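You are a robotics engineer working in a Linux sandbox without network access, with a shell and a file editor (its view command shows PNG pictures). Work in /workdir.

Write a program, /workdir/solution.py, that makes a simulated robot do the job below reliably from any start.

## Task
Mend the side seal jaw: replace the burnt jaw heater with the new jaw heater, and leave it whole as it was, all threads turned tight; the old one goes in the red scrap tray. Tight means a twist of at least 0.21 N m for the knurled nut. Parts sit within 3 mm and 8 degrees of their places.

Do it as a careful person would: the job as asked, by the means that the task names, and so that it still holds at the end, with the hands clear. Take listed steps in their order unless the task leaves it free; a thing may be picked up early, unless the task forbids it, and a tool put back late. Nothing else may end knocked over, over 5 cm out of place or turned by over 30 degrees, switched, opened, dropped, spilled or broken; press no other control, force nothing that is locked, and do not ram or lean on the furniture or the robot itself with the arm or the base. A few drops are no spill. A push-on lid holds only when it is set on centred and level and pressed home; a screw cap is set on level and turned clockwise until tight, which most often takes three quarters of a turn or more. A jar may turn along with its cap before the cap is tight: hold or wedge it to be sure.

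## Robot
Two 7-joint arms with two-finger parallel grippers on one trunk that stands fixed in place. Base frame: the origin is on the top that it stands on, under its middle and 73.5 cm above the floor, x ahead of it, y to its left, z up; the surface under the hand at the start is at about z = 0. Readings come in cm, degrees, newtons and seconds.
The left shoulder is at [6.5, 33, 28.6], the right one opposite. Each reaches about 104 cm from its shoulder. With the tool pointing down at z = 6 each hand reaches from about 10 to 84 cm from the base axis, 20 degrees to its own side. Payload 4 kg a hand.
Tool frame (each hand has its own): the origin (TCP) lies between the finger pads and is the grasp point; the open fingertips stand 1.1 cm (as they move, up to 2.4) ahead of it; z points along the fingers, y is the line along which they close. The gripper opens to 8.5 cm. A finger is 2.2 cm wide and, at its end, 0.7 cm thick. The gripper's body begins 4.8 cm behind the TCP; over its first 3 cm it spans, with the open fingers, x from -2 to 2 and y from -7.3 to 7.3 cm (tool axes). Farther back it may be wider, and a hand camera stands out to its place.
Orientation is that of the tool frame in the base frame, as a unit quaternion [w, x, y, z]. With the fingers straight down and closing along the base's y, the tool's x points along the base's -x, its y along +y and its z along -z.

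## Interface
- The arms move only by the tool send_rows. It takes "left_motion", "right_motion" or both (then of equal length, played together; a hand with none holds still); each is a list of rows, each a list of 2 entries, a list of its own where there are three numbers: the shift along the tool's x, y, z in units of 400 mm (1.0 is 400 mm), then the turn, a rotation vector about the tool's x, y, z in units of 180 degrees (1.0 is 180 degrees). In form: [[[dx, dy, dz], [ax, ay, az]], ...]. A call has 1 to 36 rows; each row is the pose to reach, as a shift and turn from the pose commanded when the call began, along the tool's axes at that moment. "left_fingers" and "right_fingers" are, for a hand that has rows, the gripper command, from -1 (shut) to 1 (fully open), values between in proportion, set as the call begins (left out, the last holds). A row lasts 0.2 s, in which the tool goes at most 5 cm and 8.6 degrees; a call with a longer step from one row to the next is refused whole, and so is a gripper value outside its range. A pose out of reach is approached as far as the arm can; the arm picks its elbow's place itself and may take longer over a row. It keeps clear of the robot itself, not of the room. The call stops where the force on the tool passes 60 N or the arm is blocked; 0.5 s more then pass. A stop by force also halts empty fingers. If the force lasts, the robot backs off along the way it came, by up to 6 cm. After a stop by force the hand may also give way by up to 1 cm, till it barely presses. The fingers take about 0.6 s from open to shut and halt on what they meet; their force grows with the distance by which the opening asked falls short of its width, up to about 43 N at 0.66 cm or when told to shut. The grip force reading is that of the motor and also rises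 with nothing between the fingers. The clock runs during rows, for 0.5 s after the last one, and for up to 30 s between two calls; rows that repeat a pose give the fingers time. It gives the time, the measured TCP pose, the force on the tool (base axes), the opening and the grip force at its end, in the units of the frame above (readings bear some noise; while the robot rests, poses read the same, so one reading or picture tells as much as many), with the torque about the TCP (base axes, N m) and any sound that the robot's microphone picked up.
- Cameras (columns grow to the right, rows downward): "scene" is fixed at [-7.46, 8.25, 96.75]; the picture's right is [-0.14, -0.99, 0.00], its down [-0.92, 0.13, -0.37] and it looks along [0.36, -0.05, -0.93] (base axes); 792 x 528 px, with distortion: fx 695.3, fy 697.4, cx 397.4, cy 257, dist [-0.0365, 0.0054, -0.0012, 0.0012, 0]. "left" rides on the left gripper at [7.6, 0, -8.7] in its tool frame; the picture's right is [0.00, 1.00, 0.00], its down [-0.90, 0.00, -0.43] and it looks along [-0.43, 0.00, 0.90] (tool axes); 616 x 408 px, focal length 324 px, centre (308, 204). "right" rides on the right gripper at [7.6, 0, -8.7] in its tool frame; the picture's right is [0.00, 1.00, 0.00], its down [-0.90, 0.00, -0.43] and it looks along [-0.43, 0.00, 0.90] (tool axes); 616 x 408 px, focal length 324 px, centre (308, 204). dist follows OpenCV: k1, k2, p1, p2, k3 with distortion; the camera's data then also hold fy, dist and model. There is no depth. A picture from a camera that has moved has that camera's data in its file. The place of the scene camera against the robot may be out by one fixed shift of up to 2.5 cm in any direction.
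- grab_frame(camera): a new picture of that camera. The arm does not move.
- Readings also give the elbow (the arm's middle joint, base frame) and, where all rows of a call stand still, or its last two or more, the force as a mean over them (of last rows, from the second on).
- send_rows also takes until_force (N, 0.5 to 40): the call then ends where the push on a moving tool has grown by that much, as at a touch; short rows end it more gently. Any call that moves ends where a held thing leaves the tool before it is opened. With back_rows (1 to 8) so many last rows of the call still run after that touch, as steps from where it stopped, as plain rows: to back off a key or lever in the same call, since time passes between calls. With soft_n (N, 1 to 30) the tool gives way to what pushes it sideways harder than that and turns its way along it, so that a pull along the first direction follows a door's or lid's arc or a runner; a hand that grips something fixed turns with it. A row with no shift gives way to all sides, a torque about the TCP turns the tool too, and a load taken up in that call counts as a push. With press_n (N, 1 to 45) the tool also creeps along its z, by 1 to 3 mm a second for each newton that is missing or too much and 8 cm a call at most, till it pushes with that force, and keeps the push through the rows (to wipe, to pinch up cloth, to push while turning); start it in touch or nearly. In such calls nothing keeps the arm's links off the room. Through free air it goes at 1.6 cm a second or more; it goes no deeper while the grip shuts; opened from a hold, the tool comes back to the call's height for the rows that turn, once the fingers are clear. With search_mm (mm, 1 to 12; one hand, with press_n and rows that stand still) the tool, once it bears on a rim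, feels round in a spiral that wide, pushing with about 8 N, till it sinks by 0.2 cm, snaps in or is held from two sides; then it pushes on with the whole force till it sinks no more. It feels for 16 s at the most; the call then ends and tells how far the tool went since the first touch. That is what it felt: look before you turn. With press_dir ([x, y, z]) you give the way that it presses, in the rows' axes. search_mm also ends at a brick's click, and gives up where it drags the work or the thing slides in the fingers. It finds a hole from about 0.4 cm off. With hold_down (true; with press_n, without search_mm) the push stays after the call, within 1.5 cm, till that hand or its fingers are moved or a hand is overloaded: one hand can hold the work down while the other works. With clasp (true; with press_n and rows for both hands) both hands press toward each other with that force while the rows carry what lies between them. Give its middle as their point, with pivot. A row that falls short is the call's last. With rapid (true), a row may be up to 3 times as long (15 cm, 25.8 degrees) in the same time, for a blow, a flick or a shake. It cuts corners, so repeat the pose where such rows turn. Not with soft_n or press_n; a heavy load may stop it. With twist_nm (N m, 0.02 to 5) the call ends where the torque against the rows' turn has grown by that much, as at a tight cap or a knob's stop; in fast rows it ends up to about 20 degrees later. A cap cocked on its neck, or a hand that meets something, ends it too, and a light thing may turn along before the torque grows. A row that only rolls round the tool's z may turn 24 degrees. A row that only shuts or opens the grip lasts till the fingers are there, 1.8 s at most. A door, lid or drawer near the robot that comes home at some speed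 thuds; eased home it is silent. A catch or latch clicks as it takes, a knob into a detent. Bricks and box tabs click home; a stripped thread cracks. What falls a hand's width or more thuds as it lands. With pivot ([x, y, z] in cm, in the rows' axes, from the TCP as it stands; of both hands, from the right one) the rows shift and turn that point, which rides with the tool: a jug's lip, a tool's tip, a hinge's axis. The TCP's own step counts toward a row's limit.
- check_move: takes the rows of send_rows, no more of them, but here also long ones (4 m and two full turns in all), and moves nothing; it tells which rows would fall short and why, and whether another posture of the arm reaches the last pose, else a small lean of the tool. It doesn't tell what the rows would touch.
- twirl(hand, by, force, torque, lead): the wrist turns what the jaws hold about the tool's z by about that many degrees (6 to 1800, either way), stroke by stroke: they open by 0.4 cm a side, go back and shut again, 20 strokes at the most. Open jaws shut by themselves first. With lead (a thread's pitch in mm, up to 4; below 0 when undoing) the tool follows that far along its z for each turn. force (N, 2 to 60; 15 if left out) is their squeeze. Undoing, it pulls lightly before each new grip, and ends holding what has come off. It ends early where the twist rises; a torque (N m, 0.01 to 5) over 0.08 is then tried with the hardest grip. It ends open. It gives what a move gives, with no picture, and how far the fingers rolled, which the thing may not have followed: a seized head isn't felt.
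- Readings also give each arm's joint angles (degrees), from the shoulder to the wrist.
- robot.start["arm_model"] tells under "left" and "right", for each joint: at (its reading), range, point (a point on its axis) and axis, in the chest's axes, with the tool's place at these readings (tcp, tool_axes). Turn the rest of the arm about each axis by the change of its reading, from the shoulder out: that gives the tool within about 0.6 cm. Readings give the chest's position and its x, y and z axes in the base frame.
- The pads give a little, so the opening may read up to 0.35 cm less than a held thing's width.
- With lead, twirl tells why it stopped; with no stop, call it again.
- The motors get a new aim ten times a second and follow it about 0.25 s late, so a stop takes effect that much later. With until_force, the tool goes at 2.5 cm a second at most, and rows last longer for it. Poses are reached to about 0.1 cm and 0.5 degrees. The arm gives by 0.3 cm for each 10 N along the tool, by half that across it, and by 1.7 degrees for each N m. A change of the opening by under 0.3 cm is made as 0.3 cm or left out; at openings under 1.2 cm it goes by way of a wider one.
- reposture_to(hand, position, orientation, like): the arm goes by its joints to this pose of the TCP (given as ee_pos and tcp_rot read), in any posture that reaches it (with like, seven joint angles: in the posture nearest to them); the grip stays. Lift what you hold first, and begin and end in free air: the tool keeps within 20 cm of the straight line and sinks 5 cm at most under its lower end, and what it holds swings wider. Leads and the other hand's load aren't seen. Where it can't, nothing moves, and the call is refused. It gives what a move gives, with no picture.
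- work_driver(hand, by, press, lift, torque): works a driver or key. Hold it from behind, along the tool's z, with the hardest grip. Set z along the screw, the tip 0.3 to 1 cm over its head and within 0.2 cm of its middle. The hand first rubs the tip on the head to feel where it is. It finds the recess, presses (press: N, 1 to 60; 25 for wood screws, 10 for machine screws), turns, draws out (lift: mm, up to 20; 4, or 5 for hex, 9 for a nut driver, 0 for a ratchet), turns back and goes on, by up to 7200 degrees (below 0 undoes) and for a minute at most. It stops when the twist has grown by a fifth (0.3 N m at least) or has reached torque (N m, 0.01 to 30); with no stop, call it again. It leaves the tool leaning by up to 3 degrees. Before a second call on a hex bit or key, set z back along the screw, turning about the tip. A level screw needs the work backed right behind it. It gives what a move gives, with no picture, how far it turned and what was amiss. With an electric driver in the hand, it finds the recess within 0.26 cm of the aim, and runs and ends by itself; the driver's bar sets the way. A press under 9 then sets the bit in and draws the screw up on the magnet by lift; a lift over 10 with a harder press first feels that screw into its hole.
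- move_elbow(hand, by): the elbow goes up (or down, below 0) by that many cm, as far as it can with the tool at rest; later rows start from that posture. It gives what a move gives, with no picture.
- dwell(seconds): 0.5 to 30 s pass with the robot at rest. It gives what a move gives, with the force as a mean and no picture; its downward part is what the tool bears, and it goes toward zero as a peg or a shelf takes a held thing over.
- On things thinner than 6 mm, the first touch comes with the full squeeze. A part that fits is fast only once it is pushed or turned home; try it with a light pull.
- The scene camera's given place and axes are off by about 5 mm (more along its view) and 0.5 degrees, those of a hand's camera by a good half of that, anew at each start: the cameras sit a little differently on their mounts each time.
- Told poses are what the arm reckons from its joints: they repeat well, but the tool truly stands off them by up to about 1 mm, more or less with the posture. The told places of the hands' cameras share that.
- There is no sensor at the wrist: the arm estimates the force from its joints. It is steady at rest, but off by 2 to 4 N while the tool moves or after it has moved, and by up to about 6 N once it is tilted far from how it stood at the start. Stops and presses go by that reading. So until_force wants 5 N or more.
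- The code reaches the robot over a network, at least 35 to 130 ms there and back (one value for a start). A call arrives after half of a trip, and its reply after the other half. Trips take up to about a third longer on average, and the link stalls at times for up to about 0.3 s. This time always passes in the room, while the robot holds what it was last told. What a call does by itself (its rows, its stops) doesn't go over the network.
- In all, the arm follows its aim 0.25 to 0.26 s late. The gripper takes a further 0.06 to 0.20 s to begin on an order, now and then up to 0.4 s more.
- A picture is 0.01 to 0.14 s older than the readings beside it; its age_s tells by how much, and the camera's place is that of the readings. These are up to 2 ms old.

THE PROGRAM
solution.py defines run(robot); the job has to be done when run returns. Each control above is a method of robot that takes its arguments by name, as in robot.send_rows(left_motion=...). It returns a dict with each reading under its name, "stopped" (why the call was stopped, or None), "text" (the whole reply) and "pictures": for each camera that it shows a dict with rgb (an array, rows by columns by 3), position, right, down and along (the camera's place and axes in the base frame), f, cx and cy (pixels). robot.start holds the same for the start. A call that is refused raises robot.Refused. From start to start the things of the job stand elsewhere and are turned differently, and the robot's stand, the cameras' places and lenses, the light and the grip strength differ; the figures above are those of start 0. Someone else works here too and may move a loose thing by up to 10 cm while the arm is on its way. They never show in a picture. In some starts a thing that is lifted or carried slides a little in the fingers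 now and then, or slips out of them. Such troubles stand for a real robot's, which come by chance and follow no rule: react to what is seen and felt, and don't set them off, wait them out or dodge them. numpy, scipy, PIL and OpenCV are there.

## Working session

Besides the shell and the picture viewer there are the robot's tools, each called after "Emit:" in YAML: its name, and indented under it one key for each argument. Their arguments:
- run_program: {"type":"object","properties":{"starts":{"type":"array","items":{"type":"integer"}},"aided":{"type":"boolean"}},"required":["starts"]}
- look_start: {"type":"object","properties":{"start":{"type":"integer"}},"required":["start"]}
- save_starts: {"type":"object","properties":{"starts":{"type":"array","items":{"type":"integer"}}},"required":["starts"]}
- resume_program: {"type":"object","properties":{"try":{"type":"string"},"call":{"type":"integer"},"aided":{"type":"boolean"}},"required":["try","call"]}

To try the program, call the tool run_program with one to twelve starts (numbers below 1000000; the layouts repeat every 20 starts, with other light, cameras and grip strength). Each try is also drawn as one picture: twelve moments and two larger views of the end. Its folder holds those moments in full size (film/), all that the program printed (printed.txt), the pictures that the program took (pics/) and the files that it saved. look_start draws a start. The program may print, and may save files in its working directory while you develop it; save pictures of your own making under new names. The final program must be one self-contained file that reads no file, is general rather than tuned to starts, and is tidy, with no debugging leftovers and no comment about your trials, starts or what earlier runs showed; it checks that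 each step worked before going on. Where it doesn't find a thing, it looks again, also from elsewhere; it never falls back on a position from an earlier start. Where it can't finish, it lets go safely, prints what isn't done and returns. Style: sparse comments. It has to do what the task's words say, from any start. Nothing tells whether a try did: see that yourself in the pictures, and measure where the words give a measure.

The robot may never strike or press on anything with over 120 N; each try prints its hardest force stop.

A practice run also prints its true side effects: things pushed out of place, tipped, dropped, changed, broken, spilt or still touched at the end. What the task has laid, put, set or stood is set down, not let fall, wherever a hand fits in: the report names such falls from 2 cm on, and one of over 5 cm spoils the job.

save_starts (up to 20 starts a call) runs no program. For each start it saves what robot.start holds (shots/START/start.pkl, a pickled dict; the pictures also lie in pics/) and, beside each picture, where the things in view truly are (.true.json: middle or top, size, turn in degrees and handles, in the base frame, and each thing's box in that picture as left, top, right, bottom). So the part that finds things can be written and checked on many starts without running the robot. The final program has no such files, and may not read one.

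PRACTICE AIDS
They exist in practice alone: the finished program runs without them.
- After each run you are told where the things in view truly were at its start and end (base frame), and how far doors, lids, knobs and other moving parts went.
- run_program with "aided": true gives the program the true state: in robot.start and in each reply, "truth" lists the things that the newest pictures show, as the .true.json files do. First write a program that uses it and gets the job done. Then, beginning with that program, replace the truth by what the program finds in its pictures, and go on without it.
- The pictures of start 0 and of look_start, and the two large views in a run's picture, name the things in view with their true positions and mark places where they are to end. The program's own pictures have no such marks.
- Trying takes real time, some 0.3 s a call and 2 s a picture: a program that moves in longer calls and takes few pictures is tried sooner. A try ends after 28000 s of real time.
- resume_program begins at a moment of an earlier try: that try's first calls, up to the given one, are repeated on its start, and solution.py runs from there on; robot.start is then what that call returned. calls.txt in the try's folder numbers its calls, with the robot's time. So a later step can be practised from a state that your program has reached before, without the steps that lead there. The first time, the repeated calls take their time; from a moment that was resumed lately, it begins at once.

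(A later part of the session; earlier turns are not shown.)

Emit:
run_program:
  starts: [1,2,3,4,5,6,7,9]
  aided: true

```text
start 1: the program ran to its end; ended at 368 s after 180 calls; force stops 0; side effects: none; picture: runs/010_start1/film.png
truly, at the start (base frame, cm): side seal jaw middle [40.8, 9.5, 7.2], turned -115.0 degrees; jaw heater middle [51.0, -6.6, 5.0], turned -119.0 degrees; terminal bar middle [40.8, 9.5, 11.8], turned -115.0 degrees; heat guard middle [40.8, 9.5, 11.5], turned -115.0 degrees; knurled nut middle [42.8, 13.6, 13.7], turned -115.0 degrees; knurled nut middle [38.9, 5.3, 13.7], turned -115.0 degrees; heater holder middle [47.8, -12.5, 1.7], turned -119.0 degrees; scrap tray middle [30.5, -17.0, 2.5], turned -90.0 degrees; leaflet middle [66.3, 9.5, 13.3], turned -89.0 degrees
truly, at the end (base frame, cm): side seal jaw middle [40.8, 9.5, 7.2], turned -116.0 degrees; jaw heater middle [51.0, -6.6, 5.0], turned -119.0 degrees; terminal bar middle [40.8, 9.5, 11.7], turned -116.0 degrees; heat guard middle [40.8, 9.5, 11.5], turned -116.0 degrees; knurled nut middle [42.8, 13.6, 13.7], turned -116.0 degrees; knurled nut middle [38.8, 5.3, 13.7], turned -67.0 degrees; red scrap tray top [30.5, -17.0, 0.4], turned -90.0 degrees; heater holder middle [47.8, -12.5, 1.7], turned -119.0 degrees; leaflet middle [66.3, 9.5, 13.3], turned -89.0 degrees; scrap tray middle [30.5, -17.0, 2.5], turned -90.0 degrees
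off 0.3 ang 219 press 5
after search [-0.10708691 -0.07629957 16.2       ]
stroke 0 stopped in row 2 (left hand): the torque grew by the amount asked; the commanded pose is now the measured one
stroke 5 stopped in row 9 (left hand): the torque grew by the amount asked; the commanded pose is now the measured one
stroke 6 stopped in row 2 (left hand): the torque grew by the amount asked; the commanded pose is now the measured one
stroke 10 stopped in row 5 (left hand): the torque grew by the amount asked; the commanded pose is now the measured one

start 2: the program ran to its end; ended at 361 s after 187 calls; force stops 0; side effects: none; picture: runs/010_start2/film.png
truly, at the start (base frame, cm): side seal jaw middle [29.0, 21.1, 7.2], turned -104.0 degrees; jaw heater middle [51.7, -11.1, 5.0], turned -98.0 degrees; jaw heater middle [28.5, 19.1, 7.2], turned -104.0 degrees; terminal bar middle [29.0, 21.1, 11.8], turned -104.0 degrees; heat guard middle [29.0, 21.1, 11.5], turned -104.0 degrees; knurled nut middle [30.1, 25.6, 13.7], turned -104.0 degrees; knurled nut middle [27.9, 16.7, 13.7], turned -104.0 degrees; burnt jaw heater middle [29.5, 23.2, 7.2], turned -104.0 degrees; red scrap tray top [30.5, -17.0, 0.4], turned -90.0 degrees; scrap tray middle [30.5, -17.0, 2.5], turned -90.0 degrees; leaflet middle [64.4, 22.5, 13.3], turned -92.0 degrees; heater holder middle [50.8, -17.7, 1.7], turned -98.0 degrees
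truly, at the end (base frame, cm): side seal jaw middle [28.9, 21.1, 7.2], turned -104.0 degrees; jaw heater middle [51.7, -11.1, 5.0], turned -98.0 degrees; jaw heater middle [28.4, 19.1, 7.2], turned -104.0 degrees; terminal bar middle [28.9, 21.1, 11.7], turned -104.0 degrees; heat guard middle [28.9, 21.1, 11.5], turned -104.0 degrees; knurled nut middle [30.1, 25.6, 13.7], turned -104.0 degrees; knurled nut middle [27.8, 16.7, 13.7], turned -68.0 degrees; burnt jaw heater middle [29.4, 23.1, 7.2], turned -104.0 degrees; red scrap tray top [30.5, -17.0, 0.4], turned -90.0 degrees; leaflet middle [64.4, 22.5, 13.3], turned -92.0 degrees; scrap tray middle [30.5, -17.0, 2.5], turned -90.0 degrees
off 0.0 ang 184 press 8
after search [-9.25537502e-03  4.84555456e-03  1.61300000e+01]
stroke 2 stopped in row 2 (left hand): the torque grew by the amount asked; the commanded pose is now the measured one
stroke 7 stopped in row 5 (left hand): the torque grew by the amount asked; the commanded pose is now the measured one
stroke 8 stopped in row 6 (left hand): the torque grew by the amount asked; the commanded pose is now the measured one
stroke 11 stopped in row 3 (left hand): the torque grew by the amount asked; the commanded pose is now the measured one

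start 3: the program ran to its end; ended at 365 s after 184 calls; force stops 0; side effects: none; picture: runs/010_start3/film.png
truly, at the start (base frame, cm): side seal jaw middle [31.4, 31.5, 7.2], turned -125.0 degrees; jaw heater middle [48.9, -6.4, 5.0], turned -100.0 degrees; jaw heater middle [30.2, 29.7, 7.2], turned -125.0 degrees; heat probe middle [31.4, 31.5, 7.9], turned -125.0 degrees; terminal bar middle [31.4, 31.5, 11.8], turned -125.0 degrees; heat guard middle [31.4, 31.5, 11.5], turned -125.0 degrees; knurled nut middle [34.1, 35.2, 13.7], turned -125.0 degrees; knurled nut middle [28.8, 27.7, 13.7], turned -125.0 degrees; burnt jaw heater middle [32.6, 33.2, 7.2], turned -125.0 degrees; red scrap tray top [30.5, -12.0, 0.4], turned -90.0 degrees; scrap tray middle [30.5, -12.0, 2.5], turned -90.0 degrees; heater holder middle [47.8, -13.0, 1.7], turned -100.0 degrees; leaflet middle [64.8, 20.2, 13.3], turned -94.0 degrees
truly, at the end (base frame, cm): side seal jaw middle [31.4, 31.5, 7.2], turned -125.0 degrees; jaw heater middle [48.9, -6.4, 5.0], turned -100.0 degrees; jaw heater middle [30.2, 29.7, 7.2], turned -125.0 degrees; heat probe middle [31.5, 31.5, 7.9], turned -125.0 degrees; terminal bar middle [31.4, 31.5, 11.7], turned -125.0 degrees; heat guard middle [31.4, 31.5, 11.5], turned -125.0 degrees; knurled nut middle [34.1, 35.2, 13.7], turned -125.0 degrees; knurled nut middle [28.8, 27.7, 13.7], turned -71.0 degrees; burnt jaw heater middle [32.7, 33.2, 7.2], turned -125.0 degrees; red scrap tray top [30.5, -12.0, 0.4], turned -90.0 degrees; leaflet middle [64.8, 20.2, 13.3], turned -94.0 degrees
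off 0.2 ang 302 press 12
after search [-0.03022721 -0.0428582  16.14      ]
stroke 0 stopped in row 3 (left hand): the torque grew by the amount asked; the commanded pose is now the measured one
stroke 1 stopped in row 9 (left hand): the torque grew by the amount asked; the commanded pose is now the measured one
stroke 2 stopped in row 8 (left hand): the torque grew by the amount asked; the commanded pose is now the measured one
stroke 7 stopped in row 6 (left hand): the torque grew by the amount asked; the commanded pose is now the measured one
stroke 12 stopped in row 3 (left hand): the torque grew by the amount asked; the commanded pose is now the measured one

start 4: the program ran to its end; ended at 372 s after 196 calls; force stops 0; side effects: none; picture: runs/010_start4/film.png
truly, at the start (base frame, cm): side seal jaw middle [33.8, 5.5, 7.2], turned -54.0 degrees; jaw heater middle [41.1, -12.5, 5.0], turned -61.0 degrees; heat guard middle [33.8, 5.5, 11.5], turned -54.0 degrees; knurled nut middle [31.2, 9.2, 13.7], turned -54.0 degrees; knurled nut middle [36.5, 1.8, 13.7], turned -54.0 degrees; red scrap tray top [30.5, -27.0, 0.4], turned -90.0 degrees; heater holder middle [44.3, -18.4, 1.7], turned -61.0 degrees; leaflet middle [65.8, 2.4, 13.3], turned -91.0 degrees; scrap tray middle [30.5, -27.0, 2.5], turned -90.0 degrees
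truly, at the end (base frame, cm): side seal jaw middle [33.8, 5.5, 7.2], turned -55.0 degrees; jaw heater middle [41.1, -12.5, 5.0], turned -61.0 degrees; terminal bar middle [33.8, 5.5, 11.7], turned -55.0 degrees; heat guard middle [33.8, 5.5, 11.5], turned -55.0 degrees; knurled nut middle [31.2, 9.2, 13.7], turned -55.0 degrees; knurled nut middle [36.5, 1.7, 13.7], turned -7.0 degrees; red scrap tray top [30.5, -27.0, 0.4], turned -90.0 degrees; heater holder middle [44.3, -18.4, 1.7], turned -61.0 degrees; leaflet middle [65.8, 2.4, 13.3], turned -91.0 degrees; scrap tray middle [30.5, -27.0, 2.5], turned -90.0 degrees
off 0.1 ang 241 press 8
after search [-0.1644229  -0.32897268 16.22      ]
stroke 0 stopped in row 2 (left hand): the torque grew by the amount asked; the commanded pose is now the measured one
stroke 3 stopped in row 3 (left hand): the torque grew by the amount asked; the commanded pose is now the measured one
stroke 4 stopped in row 4 (left hand): the torque grew by the amount asked; the commanded pose is now the measured one
stroke 8 stopped in row 3 (left hand): the torque grew by the amount asked; the commanded pose is now the measured one
stroke 13 stopped in row 3 (left hand): the torque grew by the amount asked; the commanded pose is now the measured one

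start 5: the program ran to its end; ended at 342 s after 172 calls; force stops 0; side effects: none; picture: runs/010_start5/film.png
truly, at the start (base frame, cm): side seal jaw middle [29.7, 9.3, 7.2], turned -120.0 degrees; jaw heater middle [46.7, -4.4, 5.0], turned -97.0 degrees; jaw heater middle [28.6, 7.5, 7.2], turned -120.0 degrees; terminal bar middle [29.7, 9.3, 11.8], turned -120.0 degrees; heat guard middle [29.7, 9.3, 11.5], turned -120.0 degrees; knurled nut middle [32.0, 13.2, 13.7], turned -120.0 degrees; knurled nut middle [27.4, 5.3, 13.7], turned -120.0 degrees; burnt jaw heater middle [30.8, 11.1, 7.2], turned -120.0 degrees; heater holder middle [45.9, -11.1, 1.7], turned -97.0 degrees; scrap tray middle [30.5, -17.0, 2.5], turned -90.0 degrees; leaflet middle [64.9, 3.1, 13.3], turned -86.0 degrees
truly, at the end (base frame, cm): side seal jaw middle [29.7, 9.3, 7.2], turned -121.0 degrees; jaw heater middle [46.7, -4.4, 5.0], turned -97.0 degrees; jaw heater middle [28.6, 7.4, 7.2], turned -121.0 degrees; terminal bar middle [29.7, 9.3, 11.8], turned -121.0 degrees; heat guard middle [29.7, 9.3, 11.5], turned -121.0 degrees; knurled nut middle [32.0, 13.2, 13.7], turned -121.0 degrees; knurled nut middle [27.3, 5.3, 13.8], turned 122.0 degrees; burnt jaw heater middle [30.7, 11.1, 7.2], turned -121.0 degrees; red scrap tray top [30.5, -17.0, 0.4], turned -90.0 degrees; scrap tray middle [30.5, -17.0, 2.5], turned -90.0 degrees; heater holder middle [45.9, -11.1, 1.7], turned -97.0 degrees; leaflet middle [64.9, 3.1, 13.3], turned -86.0 degrees
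off 0.1 ang 329 press 12
after search [-0.215      -0.16958441 16.18      ]
stroke 0 stopped in row 4 (left hand): the torque grew by the amount asked; the commanded pose is now the measured one
stroke 3 stopped in row 3 (left hand): the torque grew by the amount asked; the commanded pose is now the measured one
stroke 5 stopped in row 3 (left hand): the torque grew by the amount asked; the commanded pose is now the measured one
stroke 7 stopped in row 4 (left hand): the torque grew by the amount asked; the commanded pose is now the measured one
stroke 9 stopped in row 9 (left hand): the torque grew by the amount asked; the commanded pose is now the measured one
stroke 10 stopped in row 2 (left hand): the torque grew by the amount asked; the commanded pose is now the measured one

start 6: the program ran to its end; ended at 349 s after 180 calls; force stops 0; side effects: none; picture: runs/010_start6/film.png
truly, at the start (base frame, cm): side seal jaw middle [13.3, 3.5, 7.2], turned -71.0 degrees; jaw heater middle [36.4, -8.8, 5.0], turned -81.0 degrees; heat guard middle [13.3, 3.5, 11.5], turned -71.0 degrees; knurled nut middle [11.7, 7.9, 13.7], turned -71.0 degrees; knurled nut middle [14.8, -0.8, 13.7], turned -71.0 degrees; red scrap tray top [20.5, -22.0, 0.4], turned -90.0 degrees; heater holder middle [37.5, -15.5, 1.7], turned -81.0 degrees; leaflet middle [55.7, -1.0, 13.3], turned -90.0 degrees; scrap tray middle [20.5, -22.0, 2.5], turned -90.0 degrees
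truly, at the end (base frame, cm): side seal jaw middle [13.4, 3.5, 7.2], turned -70.0 degrees; jaw heater middle [36.4, -8.8, 5.0], turned -81.0 degrees; heat guard middle [13.4, 3.5, 11.5], turned -70.0 degrees; knurled nut middle [11.8, 7.8, 13.7], turned -70.0 degrees; knurled nut middle [14.9, -0.9, 13.8], turned 60.0 degrees; red scrap tray top [20.5, -22.0, 0.4], turned -90.0 degrees; scrap tray middle [20.5, -22.0, 2.5], turned -90.0 degrees; heater holder middle [37.5, -15.5, 1.7], turned -81.0 degrees; leaflet middle [55.7, -1.0, 13.3], turned -90.0 degrees
off 0.1 ang 217 press 8
after search [-0.0713351  -0.02789048 16.17      ]
stroke 1 stopped in row 4 (left hand): the torque grew by the amount asked; the commanded pose is now the measured one
stroke 2 stopped in row 5 (left hand): the torque grew by the amount asked; the commanded pose is now the measured one
stroke 3 stopped in row 5 (left hand): the torque grew by the amount asked; the commanded pose is now the measured one
stroke 4 stopped in row 5 (left hand): the torque grew by the amount asked; the commanded pose is now the measured one
stroke 6 stopped in row 2 (left hand): the torque grew by the amount asked; the commanded pose is now the measured one
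stroke 7 stopped in row 3 (left hand): the torque grew by the amount asked; the commanded pose is now the measured one
stroke 11 stopped in row 6 (left hand): the torque grew by the amount asked; the commanded pose is now the measured one

start 7: the program ran to its end; ended at 383 s after 192 calls; force stops 0; side effects: none; picture: runs/010_start7/film.png
truly, at the start (base frame, cm): side seal jaw middle [22.2, 19.8, 7.2], turned -29.0 degrees; jaw heater middle [39.8, -10.3, 5.0], turned -79.0 degrees; jaw heater middle [24.0, 18.8, 7.2], turned -29.0 degrees; heat guard middle [22.2, 19.8, 11.5], turned -29.0 degrees; knurled nut middle [18.2, 22.0, 13.7], turned -29.0 degrees; knurled nut middle [26.2, 17.6, 13.7], turned -29.0 degrees; burnt jaw heater middle [20.4, 20.8, 7.2], turned -29.0 degrees; red scrap tray top [25.5, -22.0, 0.4], turned -90.0 degrees; leaflet middle [59.2, 5.8, 13.3], turned -89.0 degrees; heater holder middle [41.2, -16.9, 1.7], turned -79.0 degrees
truly, at the end (base frame, cm): side seal jaw middle [22.2, 19.8, 7.2], turned -29.0 degrees; jaw heater middle [39.8, -10.3, 5.0], turned -79.0 degrees; jaw heater middle [24.0, 18.7, 7.2], turned -29.0 degrees; terminal bar middle [22.2, 19.8, 11.7], turned -29.0 degrees; heat guard middle [22.2, 19.8, 11.5], turned -29.0 degrees; knurled nut middle [18.2, 22.0, 13.7], turned -28.0 degrees; knurled nut middle [26.2, 17.6, 13.7], turned -5.0 degrees; burnt jaw heater middle [20.3, 20.8, 7.2], turned -29.0 degrees; red scrap tray top [25.5, -22.0, 0.4], turned -90.0 degrees; leaflet middle [59.2, 5.8, 13.3], turned -89.0 degrees; heater holder middle [41.2, -16.9, 1.7], turned -79.0 degrees
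off 0.3 ang 231 press 5
after search [ 0.15048033 -0.05411623 16.18      ]
stroke 1 stopped in row 2 (right hand): the torque grew by the amount asked; the commanded pose is now the measured one
stroke 2 stopped in row 3 (right hand): the torque grew by the amount asked; the commanded pose is now the measured one
stroke 4 stopped in row 2 (right hand): the torque grew by the amount asked; the commanded pose is now the measured one
stroke 6 stopped in row 2 (right hand): the torque grew by the amount asked; the commanded pose is now the measured one
stroke 12 stopped in row 6 (right hand): the torque grew by the amount asked; the commanded pose is now the measured one

start 9: the program ran to its end; ended at 352 s after 180 calls; force stops 0; side effects: none; picture: runs/010_start9/film.png
truly, at the start (base frame, cm): side seal jaw middle [22.7, 16.3, 7.2], turned -138.0 degrees; jaw heater middle [51.0, -9.7, 5.0], turned -118.0 degrees; jaw heater middle [21.2, 14.9, 7.2], turned -138.0 degrees; heat probe middle [22.7, 16.3, 7.9], turned -138.0 degrees; terminal bar middle [22.7, 16.3, 11.8], turned -138.0 degrees; heat guard middle [22.7, 16.3, 11.5], turned -138.0 degrees; knurled nut middle [26.1, 19.4, 13.7], turned -138.0 degrees; knurled nut middle [19.4, 13.2, 13.7], turned -138.0 degrees; burnt jaw heater middle [24.3, 17.7, 7.2], turned -138.0 degrees; red scrap tray top [30.5, -12.0, 0.4], turned -90.0 degrees; scrap tray middle [30.5, -12.0, 2.5], turned -90.0 degrees; heater holder middle [47.8, -15.7, 1.7], turned -118.0 degrees; leaflet middle [59.0, 20.8, 13.3], turned -94.0 degrees
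truly, at the end (base frame, cm): side seal jaw middle [22.7, 16.3, 7.2], turned -138.0 degrees; jaw heater middle [51.0, -9.7, 5.0], turned -118.0 degrees; jaw heater middle [21.2, 14.9, 7.2], turned -138.0 degrees; heat probe middle [22.7, 16.3, 7.9], turned -138.0 degrees; terminal bar middle [22.7, 16.3, 11.7], turned -138.0 degrees; heat guard middle [22.7, 16.3, 11.5], turned -138.0 degrees; knurled nut middle [26.1, 19.4, 13.7], turned -138.0 degrees; knurled nut middle [19.3, 13.2, 13.7], turned -85.0 degrees; burnt jaw heater middle [24.3, 17.7, 7.2], turned -138.0 degrees; red scrap tray top [30.5, -12.0, 0.4], turned -90.0 degrees; scrap tray middle [30.5, -12.0, 2.5], turned -90.0 degrees; leaflet middle [59.0, 20.8, 13.3], turned -94.0 degrees
off 0.2 ang 194 press 12
after search [ 0.06130896 -0.04545574 16.17      ]
stroke 10 stopped in row 8 (right hand): the torque grew by the amount asked; the commanded pose is now the measured one
```

```bash
cd /workdir; sed -n '/loose/,$p' runs/010_start4/log.txt | cut -c1-420
```

```text
  truth loose [('side ', [33.8, 5.4, 7.2], -55.0, 0), ('knurl', [31.1, 9.2, 13.7], -55.0, 0), ('knurl', [36.5, 1.7, 14.5], 21.0, 1)]
pull t 152.3 [36.37, 1.6, 16.57] F [-0.3, -2.7, -0.7] Tz -0.07 g 2.84 J [93, 54, 88, 103, -55, 81, -48]  
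  truth pull [('side ', [33.8, 5.4, 7.2], -55.0, 0), ('knurl', [31.1, 9.2, 13.7], -55.0, 0), ('knurl', [36.5, 1.7, 14.7], 21.0, 1)]
lift t 153.5 [36.47, 1.84, 18.64] F [0.3, -1.1, -1.8] Tz -0.11 g 2.84 J [93, 52, 90, 101, -53, 83, -49]  
  truth lift [('side ', [33.8, 5.4, 7.2], -55.0, 0), ('knurl', [31.1, 9.2, 13.7], -55.0, 0), ('knurl', [36.6, 2.0, 16.7], 21.0, 0)]
off 0.1 ang 241 press 8
above t 155.9 [36.34, 1.77, 17.36] F [1.1, -1.4, 0.4] Tz 0.11 g 2.84 J [93, 53, 88, 102, -54, 82, -49]  
touch t 158.0 [36.37, 1.77, 17.04] F [0.9, -0.8, 1.9] Tz 0.02 g 2.84 J [93, 54, 89, 102, -54, 82, -48] stopped in row 7 (left hand): the force on the tool changed by as much as was asked; the commanded pose now lies on the row's line, as far along as the tool got 
  truth touch [('side ', [33.8, 5.4, 7.2], -55.0, 0), ('knurl', [31.1, 9.2, 13.7], -55.0, 0), ('knurl', [36.4, 1.9, 15.2], 21.0, 0)]
## search clock: 163.2
left_ee_pos: [36.31, 1.49, 16.22]
left_tcp_rot: [0.001, 0.889, 0.459, 0.003]
left_ft_force: [0.9, -0.9, 1.5]
left_mean force: [0.91, -0.21, 6.99]
left_wrist_torque: [0.18, 0.1, 0.04]
left_finger_gap: 2.84
left_finger_force: 27.0
left_joint angles: [92.9, 54.0, 87.7, 102.8, -55.1, 80.4, -48.4]
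left_elbow: [5.4, -1.41, 52.81]
right_ee_pos: [32.02, -54.82, 36.18]
right_tcp_rot: [0.001, 0.94, -0.342, 0.001]
right_ft_force: [0.0, -0.3, 0.5]
right_mean force: [-0.03, -0.34, 0.54]
right_wrist_torque: [0.06, 0.08, 0.07]
right_finger_gap: 8.53
right_finger_force: 0.0
right_joint angles: [-18.2, 3.2, 23.6, 93.3, -1.2, 83.7, 1.9]
right_elbow: [8.29, -34.42, 70.6]
left joints allow a turn about the tool's z of: [340.0, -140.0]
the left tool went since the first touch: [-0.06, -0.25, -0.81]
chest position: [0.01, 0.0, 28.58]
chest axes: [[1.0, 0.0, 0.0], [0.0, 1.0, 0.0], [0.0, 0.0, 1.0]]
stopped in row 5 (left hand): it sank and bears again, or is held from two sides; the commanded pose is now the measured one
search t 163.2 [36.31, 1.49, 16.22] F [0.9, -0.9, 1.5] Tz 0.04 g 2.84 J [93, 54, 88, 103, -55, 80, -48] stopped in row 5 (left hand): it sank and bears again, or is held from two sides; the commanded pose is now the measured one 
  truth search [('side ', [33.8, 5.4, 7.2], -55.0, 0), ('knurl', [31.1, 9.2, 13.7], -55.0, 0), ('knurl', [36.4, 1.7, 14.3], 20.0, 0)]
  truth released [('side ', [33.8, 5.4, 7.2], -55.0, 0), ('knurl', [31.1, 9.2, 13.7], -55.0, 0), ('knurl', [36.4, 1.7, 14.3], 20.0, 0)]
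do t 168.5 [36.57, 1.72, 16.19] F [1.6, 0.2, 0.6] Tz -0.1 g 2.84 J [86, 39, 65, 103, -39, 64, -29] stopped in row 2 (left hand): the torque grew by the amount asked; the commanded pose is now the measured one 
  truth do [('side ', [33.8, 5.4, 7.2], -55.0, 0), ('knurl', [31.1, 9.2, 13.7], -55.0, 0), ('knurl', [36.4, 1.7, 14.3], -14.0, 0)]
## stop taken
do t 176.7 [36.31, 1.6, 16.02] F [-2.2, -4.9, 0.5] Tz -0.09 g 2.81 J [8, 42, -62, 100, 41, 64, 62]  
do t 187.7 [36.29, 1.56, 15.99] F [-1.6, -5.2, 0.1] Tz -0.04 g 2.84 J [8, 42, -62, 100, 41, 64, 62]  
do t 198.3 [36.53, 1.66, 15.92] F [0.7, -2.0, 1.3] Tz 0.05 g 2.76 J [79, 33, 50, 102, -29, 58, -17] stopped in row 3 (left hand): the torque grew by the amount asked; the commanded pose is now the measured one 
  truth do [('side ', [33.8, 5.4, 7.2], -55.0, 0), ('knurl', [31.1, 9.2, 13.7], -55.0, 0), ('knurl', [36.4, 1.7, 14.2], -108.0, 0)]
## stop taken
do t 206.7 [36.49, 1.66, 15.91] F [0.2, -1.1, 0.6] Tz -0.08 g 2.76 J [76, 31, 45, 102, -26, 57, -13] stopped in row 4 (left hand): the torque grew by the amount asked; the commanded pose is now the measured one 
  truth do [('side ', [33.8, 5.4, 7.2], -55.0, 0), ('knurl', [31.1, 9.2, 13.7], -55.0, 0), ('knurl', [36.4, 1.7, 14.2], -170.0, 0)]
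## stop taken
do t 216.5 [36.29, 1.59, 15.83] F [0.5, -5.1, 1.4] Tz 0.11 g 2.72 J [9, 41, -61, 100, 40, 63, 63]  
do t 226.2 [36.3, 1.6, 15.7] F [1.6, -6.3, -0.7] Tz 0.01 g 2.81 J [9, 41, -60, 100, 40, 63, 63]  
  truth do [('side ', [33.8, 5.4, 7.2], -55.0, 0), ('knurl', [31.1, 9.2, 13.7], -55.0, 0), ('knurl', [36.4, 1.7, 14.1], 149.0, 0)]
do t 237.8 [36.36, 1.64, 15.62] F [-0.4, -4.7, -0.2] Tz -0.05 g 2.81 J [8, 41, -60, 100, 40, 63, 63]  
do t 245.0 [36.59, 1.8, 15.62] F [1.2, -0.8, 0.6] Tz 0.2 g 2.76 J [90, 45, 74, 103, -46, 70, -32] stopped in row 3 (left hand): the torque grew by the amount asked; the commanded pose is now the measured one 
  truth do [('side ', [33.8, 5.4, 7.2], -55.0, 0), ('knurl', [31.1, 9.2, 13.7], -55.0, 0), ('knurl', [36.4, 1.7, 14.0], -71.0, 0)]
## stop taken
do t 254.0 [36.33, 1.66, 15.59] F [0.6, -5.8, 0.1] Tz -0.17 g 2.81 J [5, 48, -71, 100, 49, 69, 56]  
  truth do [('side ', [33.8, 5.4, 7.2], -55.0, 0), ('knurl', [31.1, 9.2, 13.7], -55.0, 0), ('knurl', [36.4, 1.7, 14.0], 88.0, 0)]
do t 265.8 [36.33, 1.61, 15.51] F [-1.6, -5.4, 0.6] Tz 0.05 g 2.81 J [5, 48, -71, 100, 49, 69, 56]  
do t 277.3 [36.34, 1.63, 15.47] F [-1.2, -2.4, 2.1] Tz 0.08 g 2.72 J [5, 48, -71, 101, 49, 69, 56]  
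do t 287.2 [36.41, 1.67, 15.42] F [-3.6, -4.2, 0.1] Tz 0.09 g 2.81 J [5, 48, -71, 100, 49, 69, 56]  
  truth do [('side ', [33.8, 5.5, 7.2], -55.0, 0), ('knurl', [31.2, 9.2, 13.7], -55.0, 0), ('knurl', [36.5, 1.7, 13.8], -152.0, 0)]
do t 295.8 [36.55, 1.77, 15.51] F [0.2, -0.1, 1.1] Tz 0.02 g 2.84 J [86, 39, 64, 103, -39, 64, -39] stopped in row 3 (left hand): the torque grew by the amount asked; the commanded pose is now the measured one 
  truth do [('side ', [33.8, 5.5, 7.2], -55.0, 0), ('knurl', [31.2, 9.2, 13.7], -55.0, 0), ('knurl', [36.5, 1.7, 13.8], -174.0, 0)]
## stop taken
## twirl 0.25 clock: 306.9
left_ee_pos: [36.48, 1.71, 15.42]
left_tcp_rot: [0.003, -0.378, 0.926, 0.002]
left_ft_force: [-0.5, 0.8, -1.6]
left_mean force: [-0.12, 0.44, -1.82]
left_wrist_torque: [-0.06, 0.0, 0.13]
left_finger_gap: 4.16
left_finger_force: 0.1
left_joint angles: [41.7, 27.4, -5.9, 101.4, 3.9, 51.4, 86.2]
left_elbow: [20.79, 20.59, 66.0]
right_ee_pos: [32.01, -54.82, 36.18]
right_tcp_rot: [0.001, 0.94, -0.342, 0.001]
right_ft_force: [-0.9, -0.7, -0.7]
right_mean force: [-1.09, -0.65, -0.72]
right_wrist_torque: [0.2, -0.04, 0.13]
right_finger_gap: 8.53
right_finger_force: 0.1
right_joint angles: [-18.2, 3.2, 23.6, 93.3, -1.2, 83.7, 1.9]
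right_elbow: [8.29, -34.42, 70.6]
chest position: [0.01, 0.0, 28.58]
chest axes: [[1.0, 0.0, 0.0], [0.0, 1.0, 0.0], [0.0, 0.0, 1.0]]
fingers rolled: 120.0
strokes: 2
twirl t 306.9 [36.48, 1.71, 15.42] F [-0.5, 0.8, -1.6] Tz 0.13 g 4.16 J [42, 27, -6, 101, 4, 51, 86]  
  truth tw [('side ', [33.8, 5.5, 7.2], -55.0, 0), ('knurl', [31.2, 9.2, 13.7], -55.0, 0), ('knurl', [36.5, 1.7, 13.8], 65.0, 0)]
## twirl 0.35 clock: 321.3
left_ee_pos: [36.46, 1.69, 15.38]
left_tcp_rot: [0.004, -0.186, 0.983, 0.0]
left_ft_force: [-0.1, -1.8, 0.8]
left_mean force: [-0.32, -1.83, 0.55]
left_wrist_torque: [0.24, 0.12, -0.11]
left_finger_gap: 4.16
left_finger_force: 0.1
left_joint angles: [35.7, 28.0, -14.6, 101.6, 9.2, 51.3, 104.2]
left_elbow: [22.19, 22.01, 65.79]
right_ee_pos: [32.01, -54.82, 36.18]
right_tcp_rot: [0.001, 0.94, -0.342, 0.001]
right_ft_force: [-1.0, -0.6, -0.6]
right_mean force: [-1.03, -0.66, -0.69]
right_wrist_torque: [0.2, -0.05, 0.12]
right_finger_gap: 8.53
right_finger_force: 0.1
right_joint angles: [-18.2, 3.2, 23.6, 93.3, -1.2, 83.7, 1.9]
right_elbow: [8.29, -34.42, 70.6]
chest position: [0.01, 0.0, 28.58]
chest axes: [[1.0, 0.0, 0.0], [0.0, 1.0, 0.0], [0.0, 0.0, 1.0]]
fingers rolled: 41.0
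strokes: 2
stopped: the twist at the wrist rose to the torque asked for
twirl t 321.3 [36.46, 1.69, 15.38] F [-0.1, -1.8, 0.8] Tz -0.11 g 4.16 J [36, 28, -15, 102, 9, 51, 104] the twist at the wrist rose to the torque asked for 
  truth tw [('side ', [33.8, 5.5, 7.2], -55.0, 0), ('knurl', [31.2, 9.2, 13.7], -55.0, 0), ('knurl', [36.5, 1.7, 13.7], 6.0, 0)]
## twirl 0.5 clock: 333.1
left_ee_pos: [36.49, 1.71, 15.34]
left_tcp_rot: [0.004, -0.101, 0.995, 0.0]
left_ft_force: [-1.0, -0.3, 0.1]
left_mean force: [-0.65, -0.18, 0.05]
left_wrist_torque: [0.16, 0.01, -0.16]
left_finger_gap: 4.16
left_finger_force: 0.1
left_joint angles: [33.4, 28.4, -17.8, 101.6, 11.2, 51.4, 112.2]
left_elbow: [22.9, 22.61, 65.69]
right_ee_pos: [32.02, -54.82, 36.18]
right_tcp_rot: [0.001, 0.94, -0.342, 0.001]
right_ft_force: [-1.1, -0.7, -0.7]
right_mean force: [-1.01, -0.68, -0.73]
right_wrist_torque: [0.2, -0.07, 0.12]
right_finger_gap: 8.53
right_finger_force: 0.1
right_joint angles: [-18.2, 3.2, 23.6, 93.3, -1.2, 83.7, 1.9]
right_elbow: [8.29, -34.42, 70.6]
chest position: [0.01, 0.0, 28.58]
chest axes: [[1.0, 0.0, 0.0], [0.0, 1.0, 0.0], [0.0, 0.0, 1.0]]
fingers rolled: 1.0
strokes: 2
stopped: the twist at the wrist rose to the torque asked for
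twirl t 333.1 [36.49, 1.71, 15.34] F [-1.0, -0.3, 0.1] Tz -0.16 g 4.16 J [33, 28, -18, 102, 11, 51, 112] the twist at the wrist rose to the torque asked for 
  truth tw [('side ', [33.8, 5.5, 7.2], -55.0, 0), ('knurl', [31.2, 9.2, 13.7], -55.0, 0), ('knurl', [36.5, 1.7, 13.7], -1.0, 0)]
## twirl 0.7 clock: 351.8
left_ee_pos: [36.46, 1.7, 15.32]
left_tcp_rot: [0.004, -0.099, 0.995, 0.0]
left_ft_force: [0.1, -0.5, -0.6]
left_mean force: [0.15, -0.37, -0.57]
left_wrist_torque: [-0.03, 0.13, 0.01]
left_finger_gap: 4.16
left_finger_force: 0.1
left_joint angles: [20.5, 32.6, -37.8, 101.0, 24.4, 54.5, 100.2]
left_elbow: [27.2, 25.8, 64.3]
right_ee_pos: [32.01, -54.82, 36.18]
right_tcp_rot: [0.001, 0.94, -0.342, 0.001]
right_ft_force: [-1.0, -0.7, -0.5]
right_mean force: [-1.11, -0.72, -0.75]
right_wrist_torque: [0.2, -0.04, 0.14]
right_finger_gap: 8.53
right_finger_force: 0.1
right_joint angles: [-18.2, 3.2, 23.6, 93.3, -1.2, 83.7, 1.9]
right_elbow: [8.29, -34.42, 70.6]
chest position: [0.01, 0.0, 28.58]
chest axes: [[1.0, 0.0, 0.0], [0.0, 1.0, 0.0], [0.0, 0.0, 1.0]]
fingers rolled: 120.0
strokes: 3
twirl t 351.8 [36.46, 1.7, 15.32] F [0.1, -0.5, -0.6] Tz 0.01 g 4.16 J [20, 33, -38, 101, 24, 54, 100]  
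  truth tw [('side ', [33.8, 5.5, 7.2], -55.0, 0), ('knurl', [31.2, 9.2, 13.7], -55.0, 0), ('knurl', [36.5, 1.7, 13.7], -5.0, 0)]
## twirl 1.0 clock: 369.9
left_ee_pos: [36.47, 1.67, 15.33]
left_tcp_rot: [0.005, -0.104, 0.995, 0.001]
left_ft_force: [-0.6, -1.8, 0.0]
left_mean force: [-0.86, -1.45, 0.07]
left_wrist_torque: [0.25, 0.06, -0.06]
left_finger_gap: 4.16
left_finger_force: 0.1
left_joint angles: [20.0, 32.9, -38.9, 101.0, 25.4, 54.8, 98.7]
left_elbow: [27.39, 25.91, 64.09]
right_ee_pos: [32.02, -54.81, 36.18]
right_tcp_rot: [0.001, 0.94, -0.342, 0.001]
right_ft_force: [-1.2, -0.8, -0.9]
right_mean force: [-1.15, -0.79, -0.84]
right_wrist_torque: [0.2, -0.08, 0.14]
right_finger_gap: 8.53
right_finger_force: 0.0
right_joint angles: [-18.2, 3.2, 23.6, 93.3, -1.2, 83.7, 1.9]
right_elbow: [8.29, -34.42, 70.6]
chest position: [0.01, 0.0, 28.58]
chest axes: [[1.0, 0.0, 0.0], [0.0, 1.0, 0.0], [0.0, 0.0, 1.0]]
fingers rolled: 120.0
strokes: 3
twirl t 369.9 [36.47, 1.67, 15.33] F [-0.6, -1.8, 0.0] Tz -0.06 g 4.16 J [20, 33, -39, 101, 25, 55, 99]  
  truth tw [('side ', [33.8, 5.5, 7.2], -55.0, 0), ('knurl', [31.2, 9.2, 13.7], -55.0, 0), ('knurl', [36.5, 1.7, 13.7], -7.0, 0)]
```

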